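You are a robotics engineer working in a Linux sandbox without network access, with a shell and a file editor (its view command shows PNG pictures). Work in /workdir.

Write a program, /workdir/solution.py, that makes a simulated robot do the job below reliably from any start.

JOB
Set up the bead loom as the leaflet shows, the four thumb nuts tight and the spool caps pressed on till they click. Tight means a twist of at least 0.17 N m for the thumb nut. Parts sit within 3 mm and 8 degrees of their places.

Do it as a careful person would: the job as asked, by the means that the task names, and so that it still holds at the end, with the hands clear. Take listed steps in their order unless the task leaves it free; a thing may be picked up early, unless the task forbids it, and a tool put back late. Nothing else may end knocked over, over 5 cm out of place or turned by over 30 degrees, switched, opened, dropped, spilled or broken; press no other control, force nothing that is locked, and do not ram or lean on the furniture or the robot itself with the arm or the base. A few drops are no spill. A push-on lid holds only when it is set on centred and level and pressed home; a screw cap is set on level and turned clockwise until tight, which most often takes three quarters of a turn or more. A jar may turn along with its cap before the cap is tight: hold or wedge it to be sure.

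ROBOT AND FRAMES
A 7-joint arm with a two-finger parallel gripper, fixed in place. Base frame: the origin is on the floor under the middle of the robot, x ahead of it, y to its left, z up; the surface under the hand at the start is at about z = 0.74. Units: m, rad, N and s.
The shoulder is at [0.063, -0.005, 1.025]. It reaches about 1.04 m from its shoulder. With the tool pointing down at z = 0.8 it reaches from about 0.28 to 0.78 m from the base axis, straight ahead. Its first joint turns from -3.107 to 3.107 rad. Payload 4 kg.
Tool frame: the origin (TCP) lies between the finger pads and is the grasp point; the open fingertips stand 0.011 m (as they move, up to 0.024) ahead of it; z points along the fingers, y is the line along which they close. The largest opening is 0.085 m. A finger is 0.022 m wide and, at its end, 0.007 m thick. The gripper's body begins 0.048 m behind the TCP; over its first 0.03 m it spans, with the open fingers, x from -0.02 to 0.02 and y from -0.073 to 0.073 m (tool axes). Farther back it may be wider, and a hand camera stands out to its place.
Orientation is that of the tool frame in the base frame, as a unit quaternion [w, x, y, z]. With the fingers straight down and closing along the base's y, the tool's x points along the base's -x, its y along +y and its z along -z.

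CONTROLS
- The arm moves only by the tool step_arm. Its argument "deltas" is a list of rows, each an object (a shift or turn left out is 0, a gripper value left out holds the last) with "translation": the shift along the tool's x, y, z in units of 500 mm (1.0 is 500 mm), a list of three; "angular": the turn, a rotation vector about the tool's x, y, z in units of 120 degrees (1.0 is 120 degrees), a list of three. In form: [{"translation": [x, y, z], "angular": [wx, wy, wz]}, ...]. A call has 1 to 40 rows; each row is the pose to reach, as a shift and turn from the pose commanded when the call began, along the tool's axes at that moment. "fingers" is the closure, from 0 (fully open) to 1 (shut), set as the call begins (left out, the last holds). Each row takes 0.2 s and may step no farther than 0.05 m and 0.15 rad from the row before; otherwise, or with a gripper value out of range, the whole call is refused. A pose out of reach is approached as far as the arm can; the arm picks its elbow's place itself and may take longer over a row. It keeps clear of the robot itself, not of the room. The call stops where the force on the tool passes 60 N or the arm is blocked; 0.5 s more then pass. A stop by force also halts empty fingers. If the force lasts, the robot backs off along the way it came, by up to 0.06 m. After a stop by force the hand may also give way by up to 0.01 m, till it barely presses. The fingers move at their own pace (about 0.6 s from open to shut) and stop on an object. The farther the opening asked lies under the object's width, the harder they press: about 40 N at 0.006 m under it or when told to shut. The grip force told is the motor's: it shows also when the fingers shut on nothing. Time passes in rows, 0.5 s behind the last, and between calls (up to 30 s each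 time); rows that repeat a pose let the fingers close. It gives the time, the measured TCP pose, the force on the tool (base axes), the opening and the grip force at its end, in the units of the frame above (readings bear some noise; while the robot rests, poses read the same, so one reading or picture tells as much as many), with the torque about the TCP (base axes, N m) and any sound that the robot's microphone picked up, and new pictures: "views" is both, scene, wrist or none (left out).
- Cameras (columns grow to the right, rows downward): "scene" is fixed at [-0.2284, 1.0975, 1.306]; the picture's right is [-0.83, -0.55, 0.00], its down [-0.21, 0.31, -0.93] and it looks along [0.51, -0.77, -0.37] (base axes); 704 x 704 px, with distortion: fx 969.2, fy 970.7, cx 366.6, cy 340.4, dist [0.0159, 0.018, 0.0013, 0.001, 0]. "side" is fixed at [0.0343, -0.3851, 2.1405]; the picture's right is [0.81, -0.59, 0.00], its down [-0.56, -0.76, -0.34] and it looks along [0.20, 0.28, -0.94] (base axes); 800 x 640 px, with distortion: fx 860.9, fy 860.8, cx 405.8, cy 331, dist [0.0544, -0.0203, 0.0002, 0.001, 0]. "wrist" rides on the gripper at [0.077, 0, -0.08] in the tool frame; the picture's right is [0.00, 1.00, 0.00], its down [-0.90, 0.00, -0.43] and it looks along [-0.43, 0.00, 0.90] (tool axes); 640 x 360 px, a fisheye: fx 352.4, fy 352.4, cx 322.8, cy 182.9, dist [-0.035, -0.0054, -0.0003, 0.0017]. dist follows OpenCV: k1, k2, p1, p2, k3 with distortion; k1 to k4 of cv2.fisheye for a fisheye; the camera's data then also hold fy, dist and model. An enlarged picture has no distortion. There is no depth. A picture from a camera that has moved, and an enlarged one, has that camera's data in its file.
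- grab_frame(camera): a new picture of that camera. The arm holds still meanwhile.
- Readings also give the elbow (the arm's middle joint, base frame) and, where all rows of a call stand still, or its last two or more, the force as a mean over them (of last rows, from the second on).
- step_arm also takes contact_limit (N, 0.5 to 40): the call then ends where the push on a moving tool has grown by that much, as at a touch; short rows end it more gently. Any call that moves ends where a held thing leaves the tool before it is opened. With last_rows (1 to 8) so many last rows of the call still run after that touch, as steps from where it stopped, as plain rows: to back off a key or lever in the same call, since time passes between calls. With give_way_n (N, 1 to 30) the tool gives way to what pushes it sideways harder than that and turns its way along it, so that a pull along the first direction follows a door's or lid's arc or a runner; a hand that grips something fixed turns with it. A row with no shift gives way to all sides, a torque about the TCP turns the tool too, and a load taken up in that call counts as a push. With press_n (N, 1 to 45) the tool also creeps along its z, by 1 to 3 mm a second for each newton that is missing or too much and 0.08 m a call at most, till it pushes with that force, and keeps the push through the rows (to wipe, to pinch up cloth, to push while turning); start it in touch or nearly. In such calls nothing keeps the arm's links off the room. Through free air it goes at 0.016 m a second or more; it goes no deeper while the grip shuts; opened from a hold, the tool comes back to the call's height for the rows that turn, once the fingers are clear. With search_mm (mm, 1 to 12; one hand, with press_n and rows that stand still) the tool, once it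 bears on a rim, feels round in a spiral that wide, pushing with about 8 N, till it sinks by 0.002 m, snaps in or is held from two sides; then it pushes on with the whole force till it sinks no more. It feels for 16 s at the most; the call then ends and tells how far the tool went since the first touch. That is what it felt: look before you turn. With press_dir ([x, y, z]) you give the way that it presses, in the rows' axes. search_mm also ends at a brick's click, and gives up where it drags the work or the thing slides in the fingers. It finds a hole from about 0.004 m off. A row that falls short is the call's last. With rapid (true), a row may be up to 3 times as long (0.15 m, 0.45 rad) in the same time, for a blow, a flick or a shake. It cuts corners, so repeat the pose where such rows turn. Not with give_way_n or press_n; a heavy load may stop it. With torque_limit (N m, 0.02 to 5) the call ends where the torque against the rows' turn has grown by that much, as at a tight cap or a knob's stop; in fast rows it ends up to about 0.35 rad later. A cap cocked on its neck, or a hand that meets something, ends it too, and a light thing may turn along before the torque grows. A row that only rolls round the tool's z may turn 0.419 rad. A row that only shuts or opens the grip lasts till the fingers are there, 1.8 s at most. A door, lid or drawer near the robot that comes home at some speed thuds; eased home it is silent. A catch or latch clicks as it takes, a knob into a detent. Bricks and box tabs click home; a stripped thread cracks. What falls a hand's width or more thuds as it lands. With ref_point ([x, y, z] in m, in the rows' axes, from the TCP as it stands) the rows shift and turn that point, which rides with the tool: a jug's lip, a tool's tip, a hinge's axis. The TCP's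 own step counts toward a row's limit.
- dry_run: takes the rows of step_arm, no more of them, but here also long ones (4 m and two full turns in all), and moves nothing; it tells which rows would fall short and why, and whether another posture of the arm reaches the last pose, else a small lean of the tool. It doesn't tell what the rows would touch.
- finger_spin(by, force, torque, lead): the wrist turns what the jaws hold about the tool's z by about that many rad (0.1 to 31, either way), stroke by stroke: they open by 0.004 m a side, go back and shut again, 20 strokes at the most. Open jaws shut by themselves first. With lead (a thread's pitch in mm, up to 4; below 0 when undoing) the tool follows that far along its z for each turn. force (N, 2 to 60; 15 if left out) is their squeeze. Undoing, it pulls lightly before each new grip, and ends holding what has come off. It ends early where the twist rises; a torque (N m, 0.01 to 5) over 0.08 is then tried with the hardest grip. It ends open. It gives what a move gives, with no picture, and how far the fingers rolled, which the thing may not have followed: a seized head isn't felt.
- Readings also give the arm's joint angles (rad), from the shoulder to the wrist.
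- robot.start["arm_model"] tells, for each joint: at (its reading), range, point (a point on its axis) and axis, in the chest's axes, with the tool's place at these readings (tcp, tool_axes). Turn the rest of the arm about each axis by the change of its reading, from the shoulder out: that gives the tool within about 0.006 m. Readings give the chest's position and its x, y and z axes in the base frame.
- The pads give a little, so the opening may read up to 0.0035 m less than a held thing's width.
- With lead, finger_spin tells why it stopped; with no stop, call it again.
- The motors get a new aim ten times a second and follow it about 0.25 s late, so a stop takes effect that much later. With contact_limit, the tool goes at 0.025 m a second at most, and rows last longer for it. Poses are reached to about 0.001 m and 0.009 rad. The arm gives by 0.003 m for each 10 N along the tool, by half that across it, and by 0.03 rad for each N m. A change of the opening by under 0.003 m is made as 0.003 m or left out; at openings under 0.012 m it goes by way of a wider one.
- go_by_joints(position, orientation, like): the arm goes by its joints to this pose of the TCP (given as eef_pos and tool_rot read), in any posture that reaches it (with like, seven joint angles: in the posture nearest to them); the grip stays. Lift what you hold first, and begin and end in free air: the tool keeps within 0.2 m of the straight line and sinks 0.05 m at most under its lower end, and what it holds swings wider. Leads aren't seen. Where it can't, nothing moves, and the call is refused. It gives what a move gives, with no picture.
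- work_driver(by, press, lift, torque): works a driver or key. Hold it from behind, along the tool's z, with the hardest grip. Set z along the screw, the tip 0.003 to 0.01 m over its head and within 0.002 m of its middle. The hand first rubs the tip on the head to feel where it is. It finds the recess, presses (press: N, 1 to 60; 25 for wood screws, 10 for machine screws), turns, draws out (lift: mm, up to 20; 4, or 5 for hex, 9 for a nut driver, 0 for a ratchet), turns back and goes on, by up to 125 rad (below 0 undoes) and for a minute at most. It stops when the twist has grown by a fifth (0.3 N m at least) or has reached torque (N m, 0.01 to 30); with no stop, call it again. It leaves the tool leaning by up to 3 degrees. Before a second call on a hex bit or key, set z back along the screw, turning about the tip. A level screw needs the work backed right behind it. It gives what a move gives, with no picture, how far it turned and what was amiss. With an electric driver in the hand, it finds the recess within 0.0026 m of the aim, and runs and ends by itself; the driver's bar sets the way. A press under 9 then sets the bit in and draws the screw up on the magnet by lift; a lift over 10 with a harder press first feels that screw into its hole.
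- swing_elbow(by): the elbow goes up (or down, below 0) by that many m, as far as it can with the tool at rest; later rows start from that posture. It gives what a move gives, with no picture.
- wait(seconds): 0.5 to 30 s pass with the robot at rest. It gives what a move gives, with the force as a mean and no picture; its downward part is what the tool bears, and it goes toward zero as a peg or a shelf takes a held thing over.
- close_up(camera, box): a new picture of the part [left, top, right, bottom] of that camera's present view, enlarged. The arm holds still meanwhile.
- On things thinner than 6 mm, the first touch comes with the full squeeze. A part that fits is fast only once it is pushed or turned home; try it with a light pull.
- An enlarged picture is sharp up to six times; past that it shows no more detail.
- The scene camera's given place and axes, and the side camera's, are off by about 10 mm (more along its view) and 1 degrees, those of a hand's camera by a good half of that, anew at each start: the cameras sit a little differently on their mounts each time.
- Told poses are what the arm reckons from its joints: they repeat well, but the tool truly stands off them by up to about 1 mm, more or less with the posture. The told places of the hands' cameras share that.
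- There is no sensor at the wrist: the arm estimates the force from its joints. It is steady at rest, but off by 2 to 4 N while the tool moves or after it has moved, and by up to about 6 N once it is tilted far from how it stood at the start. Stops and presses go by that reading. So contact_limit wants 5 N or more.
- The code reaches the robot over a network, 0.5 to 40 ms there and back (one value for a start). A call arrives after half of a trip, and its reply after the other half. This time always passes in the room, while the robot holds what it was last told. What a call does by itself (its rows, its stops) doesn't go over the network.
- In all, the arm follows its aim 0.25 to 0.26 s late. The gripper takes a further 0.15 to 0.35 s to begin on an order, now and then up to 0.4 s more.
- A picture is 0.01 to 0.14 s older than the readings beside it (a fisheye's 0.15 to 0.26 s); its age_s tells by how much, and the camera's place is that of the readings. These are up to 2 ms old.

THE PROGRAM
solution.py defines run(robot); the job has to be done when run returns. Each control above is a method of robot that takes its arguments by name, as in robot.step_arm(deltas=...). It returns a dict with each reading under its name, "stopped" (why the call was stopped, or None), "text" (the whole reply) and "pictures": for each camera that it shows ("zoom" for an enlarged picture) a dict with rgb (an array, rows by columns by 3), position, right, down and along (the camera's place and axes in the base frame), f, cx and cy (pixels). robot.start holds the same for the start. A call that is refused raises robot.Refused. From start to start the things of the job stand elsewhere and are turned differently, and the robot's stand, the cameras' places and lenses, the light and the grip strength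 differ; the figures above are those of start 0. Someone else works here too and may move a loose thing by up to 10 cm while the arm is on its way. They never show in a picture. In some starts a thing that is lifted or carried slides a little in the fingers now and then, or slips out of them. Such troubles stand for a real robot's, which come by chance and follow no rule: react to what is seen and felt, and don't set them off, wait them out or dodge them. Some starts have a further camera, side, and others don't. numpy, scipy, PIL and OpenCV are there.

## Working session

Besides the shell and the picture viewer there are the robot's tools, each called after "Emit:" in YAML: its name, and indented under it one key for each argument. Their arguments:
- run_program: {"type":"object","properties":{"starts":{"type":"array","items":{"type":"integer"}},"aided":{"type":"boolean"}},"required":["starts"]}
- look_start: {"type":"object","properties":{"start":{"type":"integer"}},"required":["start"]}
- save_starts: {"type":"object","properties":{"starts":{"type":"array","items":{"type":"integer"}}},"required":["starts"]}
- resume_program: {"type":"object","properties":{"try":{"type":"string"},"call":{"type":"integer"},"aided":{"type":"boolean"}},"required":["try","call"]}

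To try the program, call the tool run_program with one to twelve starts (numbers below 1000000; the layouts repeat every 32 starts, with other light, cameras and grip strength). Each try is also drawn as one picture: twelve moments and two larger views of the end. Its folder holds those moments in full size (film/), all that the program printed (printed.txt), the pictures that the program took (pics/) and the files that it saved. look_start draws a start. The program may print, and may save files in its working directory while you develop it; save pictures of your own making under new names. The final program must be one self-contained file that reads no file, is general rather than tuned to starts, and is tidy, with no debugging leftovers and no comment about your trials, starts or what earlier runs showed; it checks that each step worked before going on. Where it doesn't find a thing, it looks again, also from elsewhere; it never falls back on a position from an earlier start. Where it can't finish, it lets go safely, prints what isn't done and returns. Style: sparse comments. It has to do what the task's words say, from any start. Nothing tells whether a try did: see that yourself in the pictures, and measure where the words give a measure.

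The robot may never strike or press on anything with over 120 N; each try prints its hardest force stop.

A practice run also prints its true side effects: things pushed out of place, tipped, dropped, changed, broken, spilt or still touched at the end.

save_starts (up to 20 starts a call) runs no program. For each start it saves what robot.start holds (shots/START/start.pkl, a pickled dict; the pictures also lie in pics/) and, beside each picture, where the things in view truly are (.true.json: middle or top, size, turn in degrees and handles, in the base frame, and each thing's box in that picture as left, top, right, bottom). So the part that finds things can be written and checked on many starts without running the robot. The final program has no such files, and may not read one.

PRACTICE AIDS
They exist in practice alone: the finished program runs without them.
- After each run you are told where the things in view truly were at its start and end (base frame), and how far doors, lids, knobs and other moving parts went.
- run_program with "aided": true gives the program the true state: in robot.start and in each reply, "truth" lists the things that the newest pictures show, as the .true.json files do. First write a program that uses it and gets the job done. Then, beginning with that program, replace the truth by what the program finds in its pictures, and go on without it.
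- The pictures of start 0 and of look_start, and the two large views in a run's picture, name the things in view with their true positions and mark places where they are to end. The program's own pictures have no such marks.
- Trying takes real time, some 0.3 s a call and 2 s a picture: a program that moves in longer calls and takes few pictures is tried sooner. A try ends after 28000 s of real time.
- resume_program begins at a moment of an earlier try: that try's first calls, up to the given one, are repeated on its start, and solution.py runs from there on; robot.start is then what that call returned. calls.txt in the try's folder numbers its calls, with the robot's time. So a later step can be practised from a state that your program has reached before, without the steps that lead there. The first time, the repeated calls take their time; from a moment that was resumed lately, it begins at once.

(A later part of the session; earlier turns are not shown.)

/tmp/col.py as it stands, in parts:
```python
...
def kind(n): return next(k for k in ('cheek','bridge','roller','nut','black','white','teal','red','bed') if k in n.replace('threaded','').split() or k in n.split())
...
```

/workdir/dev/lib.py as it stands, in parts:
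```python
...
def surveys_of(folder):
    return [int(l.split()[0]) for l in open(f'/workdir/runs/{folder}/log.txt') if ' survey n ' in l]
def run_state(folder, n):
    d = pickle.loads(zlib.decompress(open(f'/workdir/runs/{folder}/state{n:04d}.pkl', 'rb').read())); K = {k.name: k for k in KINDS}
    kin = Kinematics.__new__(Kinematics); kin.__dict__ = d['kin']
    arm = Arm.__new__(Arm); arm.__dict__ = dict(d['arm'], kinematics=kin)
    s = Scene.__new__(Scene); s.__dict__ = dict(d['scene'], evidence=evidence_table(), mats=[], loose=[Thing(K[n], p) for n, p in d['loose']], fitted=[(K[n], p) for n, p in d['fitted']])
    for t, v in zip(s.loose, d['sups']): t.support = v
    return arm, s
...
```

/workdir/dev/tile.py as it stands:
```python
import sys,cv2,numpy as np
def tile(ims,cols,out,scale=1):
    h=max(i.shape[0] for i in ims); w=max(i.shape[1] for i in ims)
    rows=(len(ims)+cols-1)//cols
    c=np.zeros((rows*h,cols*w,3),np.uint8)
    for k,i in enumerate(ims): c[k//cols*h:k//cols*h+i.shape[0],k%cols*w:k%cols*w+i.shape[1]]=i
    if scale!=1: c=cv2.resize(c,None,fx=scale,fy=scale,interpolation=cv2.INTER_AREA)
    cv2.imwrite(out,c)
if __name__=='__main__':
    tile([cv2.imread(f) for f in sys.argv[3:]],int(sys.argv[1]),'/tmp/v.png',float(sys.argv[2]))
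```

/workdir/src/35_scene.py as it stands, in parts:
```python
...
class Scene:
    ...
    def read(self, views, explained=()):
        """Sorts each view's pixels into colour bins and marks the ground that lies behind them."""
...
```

```bash
cd /workdir; cat src/30_view.py src/40_arm.py
```

```text
# ---------------------------------------------------------------- pictures and fitting

PIXEL_SHIFT = -0.5
EDGE_LOGS = np.log(np.arange(256, dtype=np.float32) + 20)
EDGE_CHANNELS = np.array([[0.33, 0.9, -0.4], [0.34, -0.9, -0.4], [0.33, 0.0, 0.8]], np.float32)
EDGE_FLOOR = 0.02


def told_camera(picture):
    rot = np.array([picture['right'], picture['down'], picture['along']], float).T
    return frame(picture['position'], Rotation.from_matrix(rot).as_matrix())


class View:
    """An enlarged picture of the hand camera. The rig holds the camera's correction, shared by all views."""

    def __init__(self, picture, rig):
        self.rig = rig
        self.told = told_camera(picture)
        self.f = picture['f']
        self.centre = np.array([picture['cx'], picture['cy']])
        self.rgb = picture['rgb']
        self.size = np.array(self.rgb.shape[1::-1])
        self.hand, self.load = None, []
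        self.bins = self.ground = None

    @property
    def pose(self):
        return self.told @ self.rig.fix

    @property
    def tool(self):
        return self.pose @ inv(self.rig.eye)

    def project(self, points):
        local = apply(inv(self.pose), points)
        return self.f * local[..., :2] / np.maximum(local[..., 2:], 1e-4) + self.centre + PIXEL_SHIFT

    def inside(self, pixels, margin=0):
        off = np.abs(pixels - (self.size - 1) / 2) - (self.size - 1) / 2 + margin
        return (off[..., 0] <= 0) & (off[..., 1] <= 0)

    def plane(self, grid, z):
        """The homography from a grid's (column, row) at that height to pixels."""
        lens = np.array([[self.f, 0, self.centre[0] + PIXEL_SHIFT], [0, self.f, self.centre[1] + PIXEL_SHIFT], [0, 0, 1]])
        return lens @ inv(self.pose)[:3] @ np.array([[0, CELL, grid[0]], [CELL, 0, grid[1]], [0, 0, z], [0, 0, 1]])

    def features(self, pixels, blur):
        """Blurred lightness and hue at the pixels."""
        box = np.array(cv2.boundingRect(pixels.reshape(-1, 2).astype(np.float32)))
        low = np.clip(box[:2] - 3 * blur, 0, self.size - 2).astype(int)
        high = np.clip(box[:2] + box[2:] + 3 * blur + 1, low + 2, self.size).astype(int)
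        logs = cv2.LUT(self.rgb[low[1]:high[1], low[0]:high[0]], EDGE_LOGS)
        return sample(cv2.GaussianBlur(logs, (0, 0), blur), pixels - low) @ EDGE_CHANNELS

    def cover(self, shape, pose, ground, grow=0.0):
        for hull in shape.hulls:
            points = apply(pose, hull + grow * np.sign(hull - hull.mean(0)))
            points = points[apply(inv(self.pose), points)[:, 2] > 4 * MM]
            if len(points) > 2:
                cv2.fillConvexPoly(self.ground, cv2.convexHull(self.project(points).round().astype(np.int32)), ground)

    def hidden(self, points, others):
        eye = self.pose[:3, 3]
        hidden, sights = np.zeros(len(points), bool), unit(points[::4] - eye)
        carried = [(shape, self.tool @ pose) for shape, pose in [(self.hand, np.eye(4))] + self.load]
        for shape, pose in list(others) + carried:
            if (norm(np.cross(sights, pose[:3, 3] - eye)) < shape.radius + MM).any():
                back = inv(pose)
                hidden |= shape.hides(apply(back, eye), apply(back, points), 0.8 * MM)
        return hidden


def sample(image, pixels):
    pixels = np.asarray(pixels, np.float32)
    flat = pixels.reshape(-1, 2)
    width = 1024
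    padded = np.zeros(((len(flat) // width + 1) * width, 2), np.float32)
    padded[:len(flat)] = flat
    values = cv2.remap(image, padded.reshape(-1, width, 2), None, cv2.INTER_LINEAR, borderMode=cv2.BORDER_REPLICATE)
    return values.reshape(len(padded), -1)[:len(flat)].reshape(pixels.shape[:-1] + image.shape[2:])


def match_edges(view, shape, pose, reach, others=()):
    """For each edge sample in sight, how far off (m) the picture's nearest clear edge lies."""
    camera = view.pose
    local, tangents, weights, numbers = shape.outline(apply(inv(pose), camera[:3, 3]))
    points = apply(pose, local)
    pixels = view.project(points)
    keep = np.flatnonzero(view.inside(pixels, 4))
    keep = keep[~view.hidden(points[keep], others)]
    if len(keep) < 6:
        return None
    points, pixels = points[keep], pixels[keep]
    along = view.project(points + 1e-4 * tangents[keep] @ pose[:3, :3].T) - pixels
    seen = apply(inv(camera), points)
    scale = view.f / seen[:, 2]
    weights = weights[keep] * np.minimum(1, 1.3 * norm(along) / (1e-4 * scale))
    along = unit(along)
    normals = along[:, ::-1] * [1, -1]
    reach_px = max(reach * np.median(scale), 1.2)
    pitch = max(0.7, reach_px / 5)
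    least = 1.0 if view.f < 1500 else 1.5
    blur = min((b for b in (1.0, 1.5, 2.5, 4.0, 7.0) if b >= least), key=lambda b: abs(b - 0.8 * pitch))
    steps = np.arange(-11, 12) * pitch
    probe = pixels[:, None] + steps[None, :, None] * normals[:, None]
    left, right = view.features(np.array([probe + s * 1.2 * blur * along[:, None] for s in (-1, 1)]), blur)
    values = left + right
    slope = norm(values[:, 2:] - values[:, :-2]) * blur / (4 * pitch)
    slope = np.maximum(slope - 0.3 * norm(left - right)[:, 1:-1], 0)
    middle = slope[:, 1:-1]
    peaks = (middle >= slope[:, :-2]) & (middle > slope[:, 2:])
    clear = middle ** 2 / (middle ** 2 + EDGE_FLOOR ** 2)
    merit = peaks * clear * middle ** 0.3 * np.exp(-0.5 * (steps[2:-2] / reach_px) ** 2)
    best, rows = merit.argmax(1), np.arange(len(keep))
    a, b, c = (slope[rows, best + k] for k in range(3))
    offsets = steps[best + 2] + pitch * np.clip(0.5 * (a - c) / np.minimum(a - 2 * b + c, -1e-9), -1, 1)
    pull = np.c_[normals, -(normals * seen[:, :2]).sum(1) / seen[:, 2]]
    return dict(points=points, seen=seen, pull=pull, offsets=offsets / scale, weights=weights, numbers=numbers[keep],
                clear=(peaks * clear)[rows, best], pixel=1 / np.median(scale), pixels=pixels, normals=normals)


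def pose_rows(match, view, pose):
    pull = match['pull'] @ view.pose[:3, :3].T
    return np.c_[pull, np.cross(match['points'] - pose[:3, 3], pull)]


def trust(match, reach):
    width = max(0.5 * reach, 0.6 * match['pixel'])
    fits = 1 / (1 + (match['offsets'] / width) ** 2) ** 2
    return match['weights'] * match['clear'] * fits / (3 * width) ** 2


def looseness(shift, rot, axes=np.eye(3)):
    """Weights of a prior, from its spreads along and about the given axes."""
    weights = np.zeros((6, 6))
    weights[:3, :3] = axes @ np.diag(1 / np.broadcast_to(shift, 3) ** 2) @ axes.T
    weights[3:, 3:] = axes @ np.diag(1 / np.broadcast_to(rot, 3) ** 2) @ axes.T
    return weights


def fit(shape, pose, views, reaches, prior, others=(), anchor=None):
    """Moves the pose till the shape's edges lie on those of the pictures."""
    anchor = pose if anchor is None else anchor
    for reach in reaches:
        normal, pushed = prior.copy(), prior @ twist_between(pose, anchor)
        for view in views:
            match = match_edges(view, shape, pose, reach * MM, others)
            if match is not None:
                rows = pose_rows(match, view, pose)
                weighted = rows.T * trust(match, reach * MM)
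                normal += weighted @ rows
                pushed += weighted @ match['offsets']
        pose = nudged(pose, np.linalg.solve(normal, pushed))
    return pose


def edge_support(shape, pose, views, others=(), within=0.35 * MM):
    """The share of the edges in sight that the pictures bear out, and their length."""
    found = total = 0.0
    for view in views:
        match = match_edges(view, shape, pose, 1.5 * within, others)
        if match is not None:
            width = max(within, 0.9 * match['pixel'])
            found += (match['weights'] * match['clear'] * np.exp(-0.5 * (match['offsets'] / width) ** 2)).sum()
            total += match['weights'].sum()
    return found / max(total, 1e-9), total * shape.step * MM


def calibrate(shape, pose, views, reaches, prior):
    """Fits the pose of a large thing and the camera's correction together."""
    rig, anchor = views[0].rig, pose
    for reach in reaches:
        normal = np.zeros((12, 12))
        normal[:6, :6], normal[6:, 6:] = prior, looseness(8 * MM, 0.8 * DEG)
        pushed = normal @ np.r_[twist_between(pose, anchor), twist_between(rig.fix, np.eye(4))]
        for view in views:
            match = match_edges(view, shape, pose, reach * MM)
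            if match is None:
                continue
            camera_rows = -np.c_[match['pull'], np.cross(match['seen'], match['pull'])]
            rows = np.c_[pose_rows(match, view, pose), camera_rows]
            weighted = rows.T * trust(match, reach * MM)
            own, push = weighted @ rows, weighted @ match['offsets']
            # Each view may be off a little by itself, as the arm's own reckoning is.
            gain = own[:, 6:] @ np.linalg.inv(own[6:, 6:] + looseness(0.25 * MM, 0.0005))
            normal += own - gain @ own[6:]
            pushed += push - gain @ push[6:]
        step = np.linalg.solve(normal, pushed)
        pose, rig.fix = nudged(pose, step[:6]), rig.fix @ frame(step[6:9], turn(step[9:]))
    return pose


# ---------------------------------------------------------------- the arm

ROW_SHIFT, ROW_TURN, ROW_ROLL = 0.046, 0.14, 0.4
FULL_OPENING = 0.085
TWIST_STEP, MOST_LEAD = 0.025, 35 * MM


def pointing(yaw, pitch=0.0):
    """The tool points down, its camera toward yaw; a positive pitch lifts the camera."""
    return turn(EZ * yaw) @ np.diag([1.0, -1.0, -1.0]) @ turn(EY * pitch)


class Kinematics:
    def __init__(self, start):
        model = start['arm_model']
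        chest = frame(start['chest position'], np.array(start['chest axes'], float).T)
        self.zero = np.array(model['at'], float)
        self.limits = np.array(model['range'], float) + [0.008, -0.008]
        self.points = apply(chest, model['point'])
        self.axes = unit(np.array(model['axis'], float) @ chest[:3, :3].T)
        self.home = tool_pose(start)
        self.shoulder = np.r_[self.points[0, :2], self.points[1, 2]]
        self.upper, self.fore = norm(self.points[3] - self.points[1]), norm(self.points[5] - self.points[3])
        self.hand = norm(self.home[:3, 3] - self.points[5])

    def forward(self, joints):
        rot, shift, points, axes = np.eye(3), np.zeros(3), [], []
        for point, axis, change in zip(self.points, self.axes, joints - self.zero):
            points.append(rot @ point + shift)
            axes.append(rot @ axis)
            rot = rot @ turn(axis * change)
            shift = points[-1] - rot @ point
        return frame(shift, rot) @ self.home, np.array(points), np.array(axes)

    def follow(self, joints, goal, rounds=3):
        """The joints after the least change that brings the tool to the goal, and what is left to go."""
        for _ in range(rounds):
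            pose, points, axes = self.forward(joints)
            left = np.r_[goal[:3, 3] - pose[:3, 3], 0.3 * cv2.Rodrigues(goal[:3, :3] @ pose[:3, :3].T)[0][:, 0]]
            if norm(left) < 3e-4:
                break
            jacobian = np.c_[np.cross(axes, pose[:3, 3] - points), 0.3 * axes].T
            for _ in range(2):
                change = jacobian.T @ np.linalg.solve(jacobian @ jacobian.T + 1e-4 * np.eye(6), left)
                free = (joints + change > self.limits[:, 0]) & (joints + change < self.limits[:, 1])
                if free.all():
                    break
                jacobian = jacobian * free
            joints = np.clip(joints + change / max(1, np.abs(change).max() / 0.3), *self.limits.T)
        return joints, norm(left)

    def trace(self, joints, poses):
        """The joints at the end of a path, or None where the arm can't follow it."""
        for pose in poses:
            joints, left = self.follow(joints, pose, 6)
            if left > 2e-3:
                return None
        return joints

    def postures(self, poses):
        """Rough joints with the elbow straight up, and how far (rad) they stay from their ends."""
        x, z = poses[..., :3, 0], poses[..., :3, 2]
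        wrist = poses[..., :3, 3] - self.hand * z - self.shoulder
        azimuth, level = np.arctan2(wrist[..., 1], wrist[..., 0]), norm(wrist[..., :2])
        cosine = (norm(wrist) ** 2 - self.upper ** 2 - self.fore ** 2) / (2 * self.upper * self.fore)
        bend = np.arccos(np.clip(cosine, -1, 1))
        rise = np.arctan2(wrist[..., 2], level) - np.arctan2(self.upper * np.sin(bend), self.fore + self.upper * np.cos(bend))
        out = np.stack([np.cos(azimuth), np.sin(azimuth), 0 * azimuth], -1)
        fore = out * np.cos(rise)[..., None] + EZ * np.sin(rise)[..., None]
        left = np.cross(EZ, out)
        under = np.cross(left, fore)
        roll = np.arctan2((z * left).sum(-1), (z * under).sum(-1))
        flex = np.arccos(np.clip((z * fore).sum(-1), -1, 1))
        flipped = np.abs(roll) > 2.0
        roll, flex = np.where(flipped, wrap(roll + np.pi), roll), np.where(flipped, -flex, flex)
        hinge = left * np.cos(roll)[..., None] - under * np.sin(roll)[..., None]
        spin = np.arctan2((x * hinge).sum(-1), (x * np.cross(z, hinge)).sum(-1))
        joints = np.stack([azimuth, np.pi / 2 - rise - bend, 0 * bend, bend, -roll, flex, spin], -1)
        room = np.minimum(joints - self.limits[:, 0], self.limits[:, 1] - joints) - 0.03
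        room[..., 3] = np.minimum(3 * (self.limits[3, 1] - bend), 0.6 * (bend - 0.3))
        return joints, np.minimum(room.min(-1), 5 * (level - 0.17))

    def coordinates(self, pose):
        """Radius, azimuth, height, lean (two) and yaw: paths straight in these suit the arm."""
        off = pose[:2, 3] - self.shoulder[:2]
        azimuth = np.arctan2(off[1], off[0])
        rot = turn(-EZ * azimuth) @ pose[:3, :3]
        lean = swing(-EZ, rot[:, 2])
        x = lean.T @ rot[:, 0]
        return np.array([norm(off), azimuth, pose[2, 3], *turn_of(lean)[:2], np.arctan2(x[1], x[0])])

    def poses_at(self, stops):
        radius, azimuth, z, lean_x, lean_y, yaw = np.transpose(stops)
        about, leans = turns(EZ, azimuth), Rotation.from_rotvec(np.c_[lean_x, lean_y, 0 * z]).as_matrix()
        places = about[..., 0] * radius[:, None] + self.shoulder * [1, 1, 0] + z[:, None] * EZ
        return frames(places, about @ leans @ turns(EZ, yaw) @ pointing(0))

    def paced(self, stops, share=1.0):
        """Coordinates along a chain of them, as far apart as that share of the longest row."""
        stops = resampled(stops, np.arange(len(stops)), 12 * (len(stops) - 1))
        poses = self.poses_at(stops)
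        shifts = norm(np.diff(poses[:, :3, 3], axis=0))
        angles = np.sqrt((np.diff(poses[:, :3, :3], axis=0) ** 2).sum((1, 2)) / 2)
        times = np.r_[0, np.cumsum(np.maximum(shifts / ROW_SHIFT, angles / ROW_TURN) + 1e-9)]
        return resampled(stops, times, int(times[-1] / share) + 1)

    def rows_along(self, stops, share=1.0):
        return self.poses_at(self.paced(stops, share)[1:])


def tool_pose(reading):
    w, x, y, z = reading['tool_rot']
    return frame(reading['eef_pos'], Rotation.from_quat([x, y, z, w]).as_matrix())


def yaw_of(pose):
    return np.arctan2(pose[1, 0], pose[0, 0])


def row_of(shift, rot):
    return dict(translation=(np.asarray(shift) / 0.5).tolist(), angular=(np.asarray(rot) / (120 * DEG)).tolist())


def closure(opening):
    return float(np.clip(1 - opening / FULL_OPENING, 0, 1))


def straight(start, goal, step=ROW_SHIFT):
    twist = twist_between(start, goal)
    count = max(1, int(np.ceil(max(norm(twist[:3]) / step, norm(twist[3:]) / ROW_TURN))))
    return [nudged(start, twist * k / count) for k in range(1, count + 1)]


class Arm:
    """Moves the tool and takes pictures. watch is called after each move. eye is the camera's true pose in the
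    tool frame."""

    def __init__(self, robot, watch):
        self.robot, self.watch = robot, watch
        self.reading = robot.start
        self.kinematics = Kinematics(robot.start)
        self.aim = self.tool
        self.lens = robot.start['pictures']['wrist']
        self.mounts = [inv(self.tool) @ told_camera(self.lens)]
        self.fix = np.eye(4)
        self.still, self.clicks, self.lead = True, 0, 0.0

    @property
    def tool(self):
        return tool_pose(self.reading)

    @property
    def joints(self):
        return np.array(self.reading['joint angles'], float)

    @property
    def opening(self):
        return self.reading['opening']

    @property
    def force(self):
        return np.array(self.reading['contact_force'], float)

    @property
    def eye(self):
        mean = np.mean(self.mounts, 0)
        u, _, v = np.linalg.svd(mean[:3, :3])
        return frame(mean[:3, 3], u @ v) @ self.fix

    def call(self, name, **arguments):
        self.reading = getattr(self.robot, name)(**arguments)
        self.aim, self.still = self.tool, False
        self.clicks += any(word in self.reading['text'] for word in ('click', 'snap'))
        self.watch()
        return self.reading

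    def follow(self, poses, settle=0, **options):
        """Runs the tool through the poses. True if it got to the last one."""
        poses = list(poses) + [poses[-1]] * settle
        while poses:
            back = inv(self.aim)
            steps = [back @ pose for pose in poses[:40]]
            count = next((k for k, s in enumerate(steps) if np.trace(s[:3, :3]) < -0.7 or norm(s[:3, 3]) > 0.48), len(steps))
            reply = self.call('step_arm', deltas=[row_of(s[:3, 3], turn_of(s[:3, :3])) for s in steps[:count]], **options)
            left = twist_between(self.tool, poses[count - 1])
            if reply['stopped'] or norm(left[:3]) > 5 * MM or norm(left[3:]) > 0.035 or 'out of reach' in reply['text']:
                return False
            self.aim, poses = poses[count - 1], poses[count:]
        self.still = settle > 1
        return True

    def line(self, goal, step=ROW_SHIFT, settle=0, **options):
        return self.follow(straight(self.aim, goal, step), settle, **options)

    def roll(self, by, sink=0.0, **options):
        """Rolls the tool quickly about its axis, clockwise as it looks. Tells how far it got."""
        count, start = int(abs(by) / ROW_ROLL) + 1, self.tool
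        shares = np.arange(1, count + 1) / count
        self.call('step_arm', deltas=[row_of(share * sink * EZ, share * by * EZ) for share in shares], **options)
        return by / 2 + wrap(yaw_of(inv(start) @ self.tool) - by / 2)

    def twist(self, steps, push=None):
        """Rolls on in small steps, in free air or under a push, and gives the torque against each step."""
        rows = [row_of(0 * EZ, TWIST_STEP * EZ)]
        replies = [self.call('step_arm', deltas=rows) if push is None else self.bear(push, TWIST_STEP, 0.5) for _ in range(steps)]
        return [reply['wrist_torque'][2] for reply in replies]

    def bear(self, push, roll=0.0, gain=1.0):
        """One step toward feeling that force with the tool upright. The arm gives, so the aim has to lead it."""
        start = self.tool
        shift = gain * np.clip((self.force - push) * [0.13, 0.13, 0.27], -5, 5) * MM
        shift[2] = max(shift[2], self.lead - MOST_LEAD)
        tilt, back = gain * turn_of(swing(start[:3, 2], -EZ)), start[:3, :3].T
        reply = self.call('step_arm', deltas=[row_of(back @ shift, back @ tilt + roll * EZ)])
        self.lead = 0.0 if reply['stopped'] else self.lead - shift[2] + (self.tool - start)[2, 3]
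        return reply

    def bear_down(self, push, lowest, until_click=False):
        """Builds up that push. False if the tool sinks below that height instead."""
        clicks = self.clicks
        for _ in range(24):
            self.bear(push)
            if self.tool[2, 3] < lowest:
                return False
            if self.force[2] > push[2] - 2.5 or self.lead > MOST_LEAD - MM or (until_click and self.clicks > clicks):
                break
        return True

    def ease_off(self, idle):
        top = self.tool[2, 3] + 8 * MM
        for _ in range(24):
            self.bear(idle - 20 * EZ)
            if self.tool[2, 3] > top:
                break
        self.rest()
        self.lead = 0.0

    def unwind(self, goal):
        """Goes to the goal by the joints, so that the arm stands with its elbow up."""
        x, y, z, w = Rotation.from_matrix(goal[:3, :3]).as_quat()
        like = np.clip(self.kinematics.postures(goal)[0], *self.kinematics.limits.T)
        try:
            self.call('go_by_joints', position=goal[:3, 3].tolist(), orientation=[w, x, y, z], like=like.tolist())
        except self.robot.Refused:
            self.call('swing_elbow', by=0.3)

    def ends(self, goal):
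        """The coordinates of here and of the goal, such that the last joint stays within its range between them."""
        ends = [self.kinematics.coordinates(pose) for pose in (self.aim, goal)]
        for end, spin in zip(ends, (self.joints[6], self.kinematics.postures(goal)[0][6])):
            end[5] = spin + wrap(end[5] - spin)
        return ends

    def rest(self):
        if not self.still:
            self.follow([self.aim], 2)
        self.aim = self.tool

    def place_exactly(self, goal, within=0.3 * MM):
        for _ in range(3):
            self.rest()
            left = twist_between(self.tool, goal)
            if (norm(left[:3]) < within and norm(left[3:]) < 0.007) or not self.line(goal, 0.02, settle=2):
                return

    def set_opening(self, opening):
        self.follow([self.aim], 2, fingers=closure(opening))

    def pixels_of(self, points, tool=None):
        """Where points fall in the hand camera's fisheye picture."""
        local = apply(inv((self.tool if tool is None else tool) @ self.eye), points)
        theta = np.arctan2(norm(local[..., :2]), local[..., 2])
        bent = theta * (1 + sum(k * theta ** (2 * n + 2) for n, k in enumerate(self.lens['dist'][:4])))
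        return unit(local[..., :2]) * (self.lens['f'] * bent)[..., None] + [self.lens['cx'], self.lens['cy']]

    def look(self, points, load=()):
        """An enlarged picture that holds the points, as far as they are in view."""
        self.rest()
        size = np.array(self.lens['rgb'].shape[1::-1])
        pixels = np.clip(self.pixels_of(points), 0, size)
        half = np.minimum(np.maximum(np.ptp(pixels, axis=0) / 2, 45), size / 2)
        middle = np.clip((pixels.min(0) + pixels.max(0)) / 2, half, size - half)
        box = np.clip(np.r_[middle - half, middle + half], 0, np.tile(size, 2))
        return self.close_up(box.round().tolist(), load)

    def close_up(self, box, load=()):
        picture = self.robot.close_up(camera='wrist', box=box)['pictures']['zoom']
        view = View(picture, self)
        view.hand, view.load = hand_shape(self.opening), list(load)
        if len(self.mounts) < 16:
            self.mounts.append(inv(self.tool) @ view.told)
        return view

    def viewpoint(self, target, distance, yaw, slant):
        """The tool pose from which the camera, on the yaw side, sees the target that far off the vertical."""
        sight = self.eye[:3, :3] @ unit(np.array([0, -0.12, 1.0]))
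        rot = pointing(yaw, np.arctan2(-sight[0], sight[2]) - slant)
        return frame(target - rot @ (sight * distance + self.eye[:3, 3]), rot)
```

```bash
cd /workdir; cat dev/chaos.py; cat dev/trace.py; cat dev/lib.py; cat /tmp/l.py /tmp/m.py; cat dev/errs.sh build.sh
```

```text
# ---- dev: drops carried parts on purpose, skips the screwing
CH = np.random.default_rng(); JOB = [None]; ROUTED = [None]; DROPS = [0]
wrap_method(Job, '__init__', lambda b, r, job, robot: JOB.__setitem__(0, job))
wrap_method(Planner, 'route', lambda b, r, *a: ROUTED.__setitem__(0, r))
plain_follow = Arm.follow
def chaos_follow(arm, poses, settle=0, **options):
    job = JOB[0]
    if job.held and poses is ROUTED[0] and CH.random() < 0.36 and DROPS[0] < 13:
        DROPS[0] += 1; k = CH.integers(0, len(poses)) if CH.random() < .6 else max(len(poses) - 3, 0)
        if k: plain_follow(arm, poses[:k])
        log('XX DROP', job.held.kind.name, k, len(poses), f3((arm.tool @ job.held.pose)[:3, 3] * 1e3))
        plain_follow(arm, poses[k:k + 5], 2, fingers=closure(job.held.width + 7 * MM))
        plain_follow(arm, [arm.aim], 4, fingers=1.0)
        return plain_follow(arm, list(poses[k + 5:]) or [poses[-1]], settle)
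    return plain_follow(arm, poses, settle, **options)
Arm.follow = chaos_follow
plain_secure = Job.secure
def secure(job, thing, seat):
    if thing.kind is not NUT: return plain_secure(job, thing, seat)
    job.scene.loose.remove(thing); job.scene.fitted.append((NUT, shifted(seat, HANDLING[NUT].proud * EZ)))
Job.secure = secure


# ---- dev tracing (not in the final file)
import re, pickle, time, os, sys, traceback
LOG = open('log.txt', 'w')
class Proxy:
    def __init__(s, robot): s._r = robot; s.n = 0; s.start = robot.start; s.Refused = robot.Refused; s.t = 0; s.truth = None
    def __getattr__(s, name):
        f = getattr(s._r, name)
        def call(**k):
            s.n += 1; r = f(**k); s.t = r.get('t', s.t); s.truth = r.get('truth', s.truth)
            if name not in ('close_up', 'dry_run'):
                extra = [l for l in r['text'].split('\n') if not l.startswith(('stops so far', 't:', 'eef_pos', 'tool_rot', 'contact_force', 'wrist_torque', 'opening', 'finger_force', 'joint', 'elbow', 'chest', 'mean', 'truth'))]
                if 'press_n' in k and len(k['deltas']) > 1: log('   press', k['press_n'], r['eef_pos'][2], r['contact_force'])
                if extra and any(extra) and name != 'swing_elbow': log('   !', name, re.sub('; the commanded pose[^|]*', '', ' | '.join(extra))[:200], 'F', r.get('contact_force'), 'w', r.get('opening'))
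            return r
        return call
P = None
def f3(v): return '(' + ' '.join('%.1f' % x for x in np.ravel(v)) + ')'
def log(*a): print('%d %.0f' % (P.n, P.t), *a, file=LOG, flush=True)
def delta(a, b, axes=np.eye(3)):
    t = twist_between(a, b); return f3(axes.T @ t[:3] * 1e3) + f3(axes.T @ t[3:] / DEG)
def overlay(name, shape, pose, views, others=()):
    ims = []
    for v in views[:3]:
        im = v.rgb[..., ::-1].copy(); m = match_edges(v, shape, pose, .5 * MM, others)
        if m is not None:
            for p, c, o in zip(m['pixels'], m['clear'], m['offsets']):
                cv2.circle(im, tuple(p.round().astype(int).tolist()), 1, (0, 255, 0) if c > .5 and abs(o) < max(.35 * MM, m['pixel']) else (0, 0, 255), -1)
        ims.append(cv2.resize(im, (480, 480), interpolation=cv2.INTER_AREA))
    if ims: cv2.imwrite('o%04d_%s.jpg' % (P.n, name), np.hstack(ims))
LAST = []
def wrap_method(cls, name, after, before=lambda *a, **k: None):
    if not hasattr(cls, name): return
    f = getattr(cls, name)
    def g(*a, **k):
        b = before(*a, **k)
        try: r = f(*a, **k)
        except Exception as e:
            if not getattr(e, 'logged', 0): log('XX', name, repr(e)); e.logged = 1
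            raise
        after(b, r, *a, **k); return r
    setattr(cls, name, g)
def tilt(p): return round(np.arccos(np.clip(p[2, 2], -1, 1)) / DEG)
def keep_view(b, r, *a, **k): LAST.append(r); del LAST[:-4]
wrap_method(Arm, 'close_up', keep_view)
def a_inspect(b, r, job, thing):
    S = job.scene; extra = ''
    if S.on_bed(thing.place):
        off = inv(S.bed) @ thing.pose; seat = min(HANDLING[thing.kind].seats, key=lambda s: norm(s[:3, 3] - off[:3, 3]))
        extra = 'SEAT %s %s' % (f3((off - seat)[:3, 3] * 1e3), job.sits_in(thing, seat))
    log('inspect', thing.kind.name, f3(thing.place * 1e3), 'tilt', tilt(thing.pose), 'moved', f3((thing.place - b[:3, 3]) * 1e3), 'sup %.2f' % thing.support, extra)
    overlay('inspect', thing.shape, thing.pose, LAST[-2:], S.solids(thing.place, thing))
wrap_method(Job, 'inspect', a_inspect, lambda job, thing: thing.pose.copy())
wrap_method(Job, 'jiggle', lambda b, r, job, p, rad: log('jiggle', rad, 'sank %.1f' % ((b - job.arm.tool[2, 3]) * 1e3), job.arm.force), lambda job, *a: job.arm.tool[2, 3])
wrap_method(Job, 'set_down', lambda b, r, job: log('set down', f3(job.scene.loose[-1].place * 1e3), 'tilt', tilt(job.scene.loose[-1].pose), 'lean %.0f' % (lean_of(job.arm.tool) / DEG)))
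WEIGHED = []; ROLLS = []; GRIP = [0]
wrap_method(Arm, 'roll', lambda b, r, arm, by, *a, **k: by > 0 and (ROLLS.append(r), GRIP.__setitem__(0, arm.reading['finger_force'])))
wrap_method(Scene, 'confirm', lambda b, r, s, kind, *a: r and log('confirm', kind.name, 'sup %.2f col %.2f' % (r.support, r.colours / r.shape.radius ** 2)))
wrap_method(Scene, 'weighed', lambda b, r, *a: WEIGHED.append(r.support))
wrap_method(Scene, 'confirm', lambda b, r, s, kind, *a: r or log('unconfirmed', kind.name, '%.2f' % max(WEIGHED or [0])), lambda *a: WEIGHED.clear())
wrap_method(Planner, 'route', lambda b, r, pl, arm, goal, *a: r is None and log('   noroute', f3(arm.joints), f3(pl.kinematics.postures(goal)[0]), f3(goal[:3, 3] * 1e3)))
wrap_method(Job, 'come_to', lambda b, r, job, g: r or log('XX come_to', delta(g, job.arm.tool)))
wrap_method(Job, 'shove', lambda b, r, job, t: log('SHOVE', t.kind.name, f3(t.place * 1e3)))
wrap_method(Job, 'look_over', lambda b, r, job: log('LOOKED OVER', len(job.scene.fitted)))
wrap_method(Job, 'tighten', lambda b, r, job, nut, seat: log('tightened', r))
wrap_method(Job, 'twist_top', lambda b, r, job, *a: log('TIGHTEN', r[0] > TIGHT, 'torque %.3f' % r[0], 'h %.1f' % (r[1] * 1e3)))
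wrap_method(Job, 'run_down', lambda b, r, job, nut, seat: (log('ran down', len(ROLLS), '%.2f' % sum(ROLLS), 'grip', GRIP[0]), ROLLS.clear(), checkpoint(job)))
wrap_method(Job, 'press', lambda b, r, job, cap, seat: log('PRESS', r, 'clicks', job.arm.clicks, 'h %.1f' % (job.height_over(cap, seat) * 1e3)))
wrap_method(Arm, 'twist', lambda b, r, arm, *k: log('twist', 'z %.1f' % (arm.tool[2, 3] * 1e3), arm.force, 'lead %.0f' % (arm.lead * 1e3), np.round(np.reshape(r, (3, -1)).mean(1), 2)))
def a_pick(b, r, job, thing, g):
    log('pick', r, 'lean %.0f' % (lean_of(g.pose @ g.hold) / DEG), 'fit' if g.direct else 'down', 'w %.1f/%.1f' % (job.arm.opening * 1e3, g.width * 1e3), 'F', job.arm.reading['finger_force'], 'q3 %.2f' % job.arm.joints[2])
    if not r: overlay('pick', thing.shape, g.pose, LAST[-1:])
wrap_method(Job, 'pick', a_pick)
def a_held(b, r, job):
    log('held', delta(b, job.held.pose), 'sup %.2f' % job.held.support); overlay('held', job.held.shape, LAST[-1].tool @ job.held.pose, LAST[-1:])
wrap_method(Job, 'see_held', a_held, lambda job: job.held.pose.copy())
def a_bed(b, r, job, views):
    o = job.scene.solids()[:-1]
    log('bed', delta(b, job.scene.bed), 'sup %.2f' % edge_support(BED_SHAPE, job.scene.bed, views, o)[0]); overlay('bed', BED_SHAPE, job.scene.bed, views, o)
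wrap_method(Job, 'track_bed', a_bed, lambda job, views: job.scene.bed.copy())
def a_slide(b, r, job, target, *a):
    log('slide', r, 'off', delta(job.scene.bed @ target @ inv(job.held.pose), job.arm.tool, job.arm.tool[:3, :3]), 'F', f3(job.arm.force - b))
wrap_method(Job, 'slide_home', a_slide, lambda job, *a: job.arm.force)
def a_survey(b, r, job, *a):
    log('survey n', len(job.scene.loose), 'fix', delta(np.eye(4), job.arm.fix), 'bed', f3(job.scene.bed[:3, 3] * 1e3)); checkpoint(job)
wrap_method(Job, 'survey', a_survey)
def checkpoint(job):
    s = job.scene; a = job.arm
    d = dict(scene={k: v for k, v in s.__dict__.items() if k not in ('evidence', 'loose', 'fitted', 'mats')}, loose=[(t.kind.name, t.pose) for t in s.loose], sups=[t.support for t in s.loose],
             fitted=[(k.name, p) for k, p in s.fitted], arm={k: v for k, v in a.__dict__.items() if k not in ('robot', 'reading', 'kinematics', 'watch')}, kin=a.kinematics.__dict__,
             held=job.held and (job.held.kind.name, job.held.pose, job.held.width))
    import zlib
    open('state%04d.pkl' % P.n, 'wb').write(zlib.compress(pickle.dumps(d), 1))
wrap_method(Job, 'advance', lambda b, r, job, kind: (log('-- done', kind.name, len(job.scene.fitted)), checkpoint(job)))
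wrap_method(Arm, 'follow', lambda b, r, arm, poses, *a, **k: r or arm.reading['stopped'] or log('   short', delta(list(poses)[-1], arm.tool), f3(arm.joints)))
def restore(robot, path):
    import zlib
    d = pickle.loads(zlib.decompress(open(path, 'rb').read())); K = {k.name: k for k in KINDS}
    kin = Kinematics.__new__(Kinematics); kin.__dict__ = d['kin']
    arm = Arm.__new__(Arm); arm.__dict__ = dict(d['arm'], robot=robot, reading=robot.start, kinematics=kin)
    old = Arm.__init__, Arm.__new__
    Arm.__init__ = lambda self, robot, watch: self.__dict__.update(arm.__dict__, watch=watch, lead=0.0); job = Job(robot); Arm.__init__ = old[0]
    s = Scene.__new__(Scene); s.__dict__ = dict(d['scene'], evidence=evidence_table(), mats=[], loose=[Thing(K[n], p) for n, p in d['loose']], fitted=[(K[n], p) for n, p in d['fitted']])
    for t, v in zip(s.loose, d.get('sups', [])): t.support = v
    job.scene = s; job.held = d['held'] and Held(K[d['held'][0]], *d['held'][1:]); job.calibrated = True; job.arm.clicks = 0
    return job
real_run = run
def run(robot):
    global P
    P = Proxy(robot); t0 = time.process_time()
    try: experiment(P)
    except Exception: log(traceback.format_exc()); print(traceback.format_exc()[-400:])
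    log('cpu %.0f' % (time.process_time() - t0))
def experiment(robot): real_run(robot)
def b_watch(job):
    if job.held and job.arm.opening < job.held.width - 4 * MM: log('XX slip at', f3(job.arm.tool[:3, 3] * 1e3), 'front %.0f' % (job.scene.front * 1e3))
wrap_method(Job, 'watch_hold', lambda *a: None, b_watch)
wrap_method(Arm, 'unwind', lambda b, r, arm, g: log('unwind', f3(arm.joints)))
import resource
wrap_method(Job, 'finish', lambda b, r, job: log('rss', resource.getrusage(resource.RUSAGE_SELF).ru_maxrss // 1024))
import sys,glob,pickle,os
sys.path.insert(0,'/workdir/dev')
exec(compile(''.join(open(f).read() for f in sorted(glob.glob('/workdir/src/*.py'))),'src','exec'))
from tile import tile
def start(k): return pickle.load(open(f'/workdir/shots/{k}/start.pkl','rb'))
def draw(view,shape,pose,im=None,col=(0,255,0),others=(),reach=.5):
    im=view.rgb[...,::-1].copy() if im is None else im
    m=match_edges(view,shape,pose,reach*MM,others)
    if m is None: return im
    for p,n,c,o in zip(m['pixels'],m['normals'],m['clear'],m['offsets']):
        t=n[::-1]*[1,-1]*1.5
        good=c>.5 and abs(o)<max(.35*MM,m['pixel'])
        cv2.line(im,tuple(((p-t)*16).astype(int).tolist()),tuple(((p+t)*16).astype(int).tolist()),col if good else (0,0,255),1,cv2.LINE_AA,4)
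    return im
class Rig:
    def __init__(s): s.fix=np.eye(4); s.mount=np.eye(4)
    @property
    def eye(s): return s.mount@s.fix
def survey(k):
    f=sorted(glob.glob(f'/workdir/runs/*_start{k}/survey.pkl'))[-1]
    d=pickle.load(open(f,'rb')); rig=Rig(); views=[]
    for s in d['shots']:
        v=View(dict(s['pic'],rgb=cv2.imdecode(s['png'],1)),rig); v.tag=s['tag']; v.truth=s['truth']; v.hand=hand_shape(s['opening']); v.told_tool=s['tool']; views.append(v)
    m=np.mean([inv(v.told_tool)@v.told for v in views],0); u,_,w=np.linalg.svd(m[:3,:3]); rig.mount=frame(m[:3,3],u@w)
    return rig,views,d['start']
def ortho(views,z=.745,res=.001,x0=.15,x1=1.05,y0=-.7,y1=.7):
    X,Y=np.meshgrid(np.arange(x1,x0,-res),np.arange(y1,y0,-res),indexing='ij'); P=np.stack([X,Y,0*X+z],-1)
    best=np.full(X.shape,9.); out=np.zeros(X.shape+(3,),np.uint8)
    for v in views:
        px=v.project(P); ok=v.inside(px,2)
        ok[ok]=~v.hidden(P[ok],[])
        d=norm(P[...,:2]-v.pose[:2,3]); ok&=d<best; best[ok]=d[ok]; out[ok]=sample(v.rgb,px[ok])
    return out
def calibrated(k):
    rig,views,st=survey(k); rig.fix,P=pickle.load(open('/workdir/dev/cal.pkl','rb'))[k]
    return rig,views,st,P
def kind_of(n): return next(k for k in KINDS if all(w in n.split() for w in k.name.split()))
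def load_scene(k):
    rig,views,st=survey(k); d=pickle.load(open(f'/workdir/dev/scene{k}.pkl','rb')); rig.fix=d['fix']
    S=Scene(views[:2]); S.__dict__.update(d['scene']); S.mats=[(mat_shape(w),p) for w,p in d['mats']]
    S.loose=[Thing(kind_of(n),p) for n,p in d['loose']]
    return rig,views,st,S
def crops(views,place,things,r=.045,size=250,others=()):
    out=[]
    for v in views:
        c=v.project(place); h=r*v.f/apply(inv(v.pose),place)[2]; s=size/(2*h)
        im=cv2.warpAffine(v.rgb[...,::-1],np.array([[s,0,size/2-s*c[0]],[0,s,size/2-s*c[1]]]),(size,size),flags=cv2.INTER_CUBIC)
        for t in things:
            m=match_edges(v,t.shape,t.pose,.5*MM,others)
            if m is None: continue
            for p,cl,o in zip((m['pixels']-c)*s+size/2,m['clear'],m['offsets']):
                cv2.circle(im,tuple(p.round().astype(int).tolist()),0,(0,255,0) if cl>.5 and abs(o)<max(.35*MM,m['pixel']) else (0,0,255),-1)
        out.append(im)
    while len(out)<6: out.append(np.zeros((size,size,3),np.uint8))
    return np.hstack(out[:6])
import json, zlib, re
def surveys_of(folder):
    return [int(l.split()[0]) for l in open(f'/workdir/runs/{folder}/log.txt') if ' survey n ' in l]
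def run_state(folder, n):
    d = pickle.loads(zlib.decompress(open(f'/workdir/runs/{folder}/state{n:04d}.pkl', 'rb').read())); K = {k.name: k for k in KINDS}
    kin = Kinematics.__new__(Kinematics); kin.__dict__ = d['kin']
    arm = Arm.__new__(Arm); arm.__dict__ = dict(d['arm'], kinematics=kin)
    s = Scene.__new__(Scene); s.__dict__ = dict(d['scene'], evidence=evidence_table(), mats=[], loose=[Thing(K[n], p) for n, p in d['loose']], fitted=[(K[n], p) for n, p in d['fitted']])
    for t, v in zip(s.loose, d['sups']): t.support = v
    return arm, s
@functools.cache
def shot_files(folder):
    calls = [int(l.split()[0]) for l in open(f'/workdir/runs/{folder}/calls.txt') if l.split()[-1] == 'close_up']
    files = sorted(glob.glob(f'/workdir/runs/{folder}/pics/*_zoom.json'), key=lambda f: int(os.path.basename(f).split('_')[0]))
    return dict(zip(calls, [f[:-5] for f in files]))
def run_view(folder, n, arm, opening=0.085):
    base = shot_files(folder)[n]
    v = View(dict(json.load(open(base + '.json')), rgb=cv2.imread(base + '.png')[..., ::-1].copy()), arm); v.hand = hand_shape(opening); v.n = n
    return v
def run_survey(folder, n):
    """arm, scene, wide views, bed views of the survey that ended at call n"""
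    arm, s = run_state(folder, n)
    calls = [(int(l.split()[0]), l.split()[-1]) for l in open(f'/workdir/runs/{folder}/calls.txt') if l[0].isdigit()]
    shots = [c for c, name in calls if name == 'close_up' and c <= n]
    pairs = []
    while len(shots) > 1 and shots[-1] - shots[-2] == 1 and len(pairs) < 36: pairs = shots[-2:] + pairs; shots = shots[:-2]
    views = [run_view(folder, c, arm) for c in pairs]
    while abs(views[0].pose[2, 3] - views[10].pose[2, 3]) > .004: views = views[1:]
    return arm, s, views[:24], views[24:]
exec(open('/workdir/dev/lib.py').read())
import time
cases = [(54, ROLLER, -1, (.53, .199, .775)), (55, ROLLER, -1, (.59, -.035, .78)), (56, BRIDGE, -1, (.476, -.035, .772)), (57, WHITE_SPOOL, -1, (.401, -.081, .78)), (59, CHEEK, -1, (.739, .143, .765)), (55, CHEEK, 2, (.58, .06, .78))]
rows = []
for s, kind, which, place in cases:
    f = f'043_start{s}'; n = surveys_of(f)[which]
    arm, S, wide, near = run_survey(f, n); place = np.array(place); t0 = time.time()
    t = hunt(S, kind, wide + near)
    print(s, kind.name, place, t and ((t.place * 1e3).round(), '%.2f' % t.support, 'col %.2f' % (t.colours / t.shape.radius ** 2)), '%.0f s' % (time.time() - t0))
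    at = t.place if t else place
    rows.append(crops(views_of(at, wide + near, 6), at, [t] if t else [], r=.075, size=230, others=S.solids()))
cv2.imwrite('/tmp/v.png', np.vstack(rows))
exec(open('/workdir/dev/lib.py').read())
import collections
# margins of the flips for parts in their seats, from the inspections of run 042
res = collections.defaultdict(list)
for f in sorted(os.listdir('/workdir/runs')):
    if f[:3] not in ('042',): continue
    states = sorted(int(os.path.basename(p)[5:9]) for p in glob.glob(f'/workdir/runs/{f}/state*.pkl'))
    shots = sorted(shot_files(f))
    for l in open(f'/workdir/runs/{f}/log.txt'):
        m = re.match(r'(\d+) \d+ inspect (.*) \((\S+) (\S+) (\S+)\) tilt.*SEAT.*True', l)
        if not m: continue
        n = int(m[1]); kind = kind_of(m[2])
        if len(kind.flips) < 2: continue
        arm, S = run_state(f, min(s for s in states if s >= n)); place = np.array(m.groups()[2:], float) * MM
        S.loose = [t for t in S.loose if norm(t.place - place) > .01]; S.fitted = [e for e in S.fitted if norm((S.bed @ e[1])[:3, 3] - place) > .008]
        seat = min(HANDLING[kind].seats, key=lambda s: norm((S.bed @ s)[:3, 3] - place)); pose = frame(place, (S.bed @ seat)[:3, :3])
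        vs = [run_view(f, c, arm, .045) for c in [c for c in shots if c <= n][-2:]]; S.read(vs, S.things); o = S.solids(place)
        ts = [S.weighed(kind, fit(kind.shape, pose @ fl, vs, [2, 1.5, 1, .7, .5, .4], looseness(2 * MM, .05), o), vs, o) for fl in kind.flips]
        rival = max(ts[1:], key=lambda t: t.merit)
        res[kind.name].append((round((ts[0].merit - rival.merit) / kind.shape.radius ** 2, 3), round(ts[0].support - rival.support, 2)))
for k, v in res.items(): print(k, len(v), [(float(a), float(b)) for a, b in sorted(v)[:5]], 'median', np.median(v, 0), 'min sup diff', min(b for a, b in v))
#!/bin/bash
# errs.sh RUN : short digest of each start of a run
for d in /workdir/runs/$1_start*; do echo "== $(basename $d) $(tail -1 $d/log.txt)"
echo "  tight: $(grep -h TIGHTEN $d/log.txt | awk '{printf "%s:%s/%s ", substr($4,1,1), $6, $8}') caps: $(grep -h PRESS $d/log.txt | awk '{printf "%s:%s/%s ", substr($4,1,1), $6, $8}')"
grep -h "XX\|SHOVE\|pick False\|slide False\|SEAT.*False\|   short\|Traceback\|heard: [^s]\|60 N\|blocked" $d/log.txt | cut -c1-${2:-130} | head -${3:-14}; done
#!/bin/bash
# build.sh [extra dev files...] -> solution.py
cd /workdir
cat src/*.py "$@" > solution.py
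python3 -c "import ast;ast.parse(open('solution.py').read())" && wc -l solution.py
```

```bash
cd /workdir; ./build.sh; sed -i 's/min(s for s in states if s >= n)/min((s for s in states if s >= n), default=max(states))/' /tmp/m.py; time python3 /tmp/m.py
```

```text
2372 solution.py
cheek 32 [(0.086, 0.02), (0.088, 0.05), (0.093, 0.03), (0.099, 0.04), (0.102, 0.05)] median [0.1265 0.06  ] min sup diff 0.01
bridge 16 [(0.037, 0.0), (0.04, -0.0), (0.043, 0.0), (0.044, 0.01), (0.044, 0.02)] median [0.0505 0.01  ] min sup diff -0.0
spool cap 32 [(0.787, 0.15), (0.839, 0.16), (0.877, 0.16), (0.884, 0.16), (0.909, 0.17)] median [1.0345 0.19  ] min sup diff 0.15
teal tin 16 [(2.681, 0.11), (2.727, 0.14), (2.749, 0.08), (2.844, 0.18), (2.921, 0.13)] median [3.09  0.135] min sup diff 0.08
red tin 16 [(3.026, 0.1), (3.099, 0.11), (3.224, 0.11), (3.233, 0.09), (3.284, 0.13)] median [3.347 0.13 ] min sup diff 0.08
real	0m27.539s
user	0m24.953s
sys	0m0.991s
```

```bash
cd /workdir; time python3 /tmp/l.py
```

```text
54 roller [0.53  0.199 0.775] (array([531., 198., 774.]), '0.61', 'col 0.03') 14 s
55 roller [ 0.59  -0.035  0.78 ] (array([625., -16., 775.]), '0.54', 'col 0.01') 37 s
56 bridge [ 0.476 -0.035  0.772] (array([476., -35., 774.]), '0.68', 'col -0.02') 14 s
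57 white spool [ 0.401 -0.081  0.78 ] (array([400., -81., 780.]), '0.66', 'col -0.11') 9 s
59 cheek [0.739 0.143 0.765] (array([740., 143., 764.]), '0.66', 'col -0.05') 14 s
55 cheek [0.58 0.06 0.78] (array([575.,  30., 795.]), '0.77', 'col -0.02') 14 s
real	1m45.961s
user	1m44.266s
sys	0m1.236s
```

```bash
cd /workdir; cat runs/042_start*/log.txt runs/039_start*/log.txt | grep " inspect " | python3 -c "
import sys,re,collections,numpy as np
d=collections.defaultdict(list)
for l in sys.stdin:
    m=re.match(r'\d+ \d+ inspect (.*?) \(.*sup (\S+)(.*)',l)
    d[m[1],'seat' if 'True' in m[3] else 'bed' if 'SEAT' in m[3] else 'free'].append(float(m[2]))
for k in sorted(d): print(k,len(d[k]),sorted(d[k])[:5],np.median(d[k]))
"; python3 - <<'E'
exec(open('/workdir/dev/lib.py').read())
import collections
d=collections.defaultdict(list)
for f in sorted(os.listdir('/workdir/runs')):
    if f[:3] in ('042','039'):
        for n in surveys_of(f)[:1]:
            arm,S=run_state(f,n)
            for t in S.loose: d[t.kind.name].append(round(float(t.support),2))
for k in d: print(k,len(d[k]),sorted(d[k])[:6],np.median(d[k]))
E
```

```text
bridge 36 [0.69, 0.71, 0.71, 0.72, 0.73, 0.76] 0.83
roller 36 [0.54, 0.54, 0.55, 0.56, 0.58, 0.6] 0.62
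cheek 72 [0.6, 0.62, 0.64, 0.65, 0.67, 0.68] 0.755
red tin 18 [0.51, 0.52, 0.59, 0.6, 0.62, 0.62] 0.65
teal tin 18 [0.49, 0.56, 0.58, 0.6, 0.61, 0.63] 0.63
black spool 18 [0.63, 0.67, 0.68, 0.69, 0.69, 0.7] 0.71
thumb nut 72 [0.56, 0.56, 0.57, 0.57, 0.58, 0.59] 0.675
spool cap 36 [0.57, 0.59, 0.6, 0.6, 0.63, 0.63] 0.705
white spool 18 [0.62, 0.63, 0.65, 0.65, 0.66, 0.66] 0.695Traceback (most recent call last):
  File "<string>", line 6, in <module>
    d[m[1],'seat' if 'True' in m[3] else 'bed' if 'SEAT' in m[3] else 'free'].append(float(m[2]))
      ~^^^
TypeError: 'NoneType' object is not subscriptable
```

```bash
cd /workdir; cat runs/042_start*/log.txt runs/039_start*/log.txt | grep " inspect " | python3 -c "
import sys,re,collections,numpy as np
d=collections.defaultdict(list)
for l in sys.stdin:
    m=re.match(r'\d+ \d+ inspect (.*?) \(.*sup (\S+)(.*)',l)
    if m: d[m[1],'seat' if 'True' in m[3] else 'bed' if 'SEAT' in m[3] else 'free'].append(float(m[2]))
for k in sorted(d): print(k,len(d[k]),sorted(d[k])[:5],round(np.median(d[k]),2))
"
```

```text
('black spool', 'free') 20 [0.7, 0.74, 0.75, 0.75, 0.75] 0.81
('black spool', 'seat') 16 [0.74, 0.74, 0.75, 0.76, 0.77] 0.78
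('bridge', 'free') 36 [0.79, 0.79, 0.81, 0.81, 0.82] 0.88
('bridge', 'seat') 32 [0.71, 0.74, 0.75, 0.75, 0.75] 0.78
('cheek', 'bed') 1 [0.85] 0.85
('cheek', 'free') 105 [0.56, 0.62, 0.62, 0.62, 0.62] 0.8
('cheek', 'seat') 66 [0.63, 0.64, 0.67, 0.7, 0.7] 0.78
('red tin', 'free') 17 [0.71, 0.79, 0.79, 0.81, 0.82] 0.85
('red tin', 'seat') 30 [0.75, 0.77, 0.84, 0.84, 0.86] 0.9
('roller', 'free') 35 [0.58, 0.58, 0.62, 0.63, 0.63] 0.67
('roller', 'seat') 63 [0.52, 0.53, 0.54, 0.55, 0.56] 0.66
('spool cap', 'free') 41 [0.6, 0.69, 0.69, 0.7, 0.72] 0.8
('spool cap', 'seat') 60 [0.68, 0.72, 0.78, 0.78, 0.78] 0.84
('teal tin', 'bed') 1 [0.89] 0.89
('teal tin', 'free') 17 [0.69, 0.77, 0.79, 0.8, 0.8] 0.82
('teal tin', 'seat') 30 [0.58, 0.73, 0.75, 0.82, 0.83] 0.88
('thumb nut', 'free') 71 [0.63, 0.69, 0.74, 0.74, 0.74] 0.81
('thumb nut', 'seat') 64 [0.7, 0.7, 0.71, 0.73, 0.74] 0.81
('white spool', 'free') 26 [0.66, 0.67, 0.68, 0.69, 0.69] 0.76
('white spool', 'seat') 15 [0.67, 0.67, 0.68, 0.69, 0.7] 0.71
```

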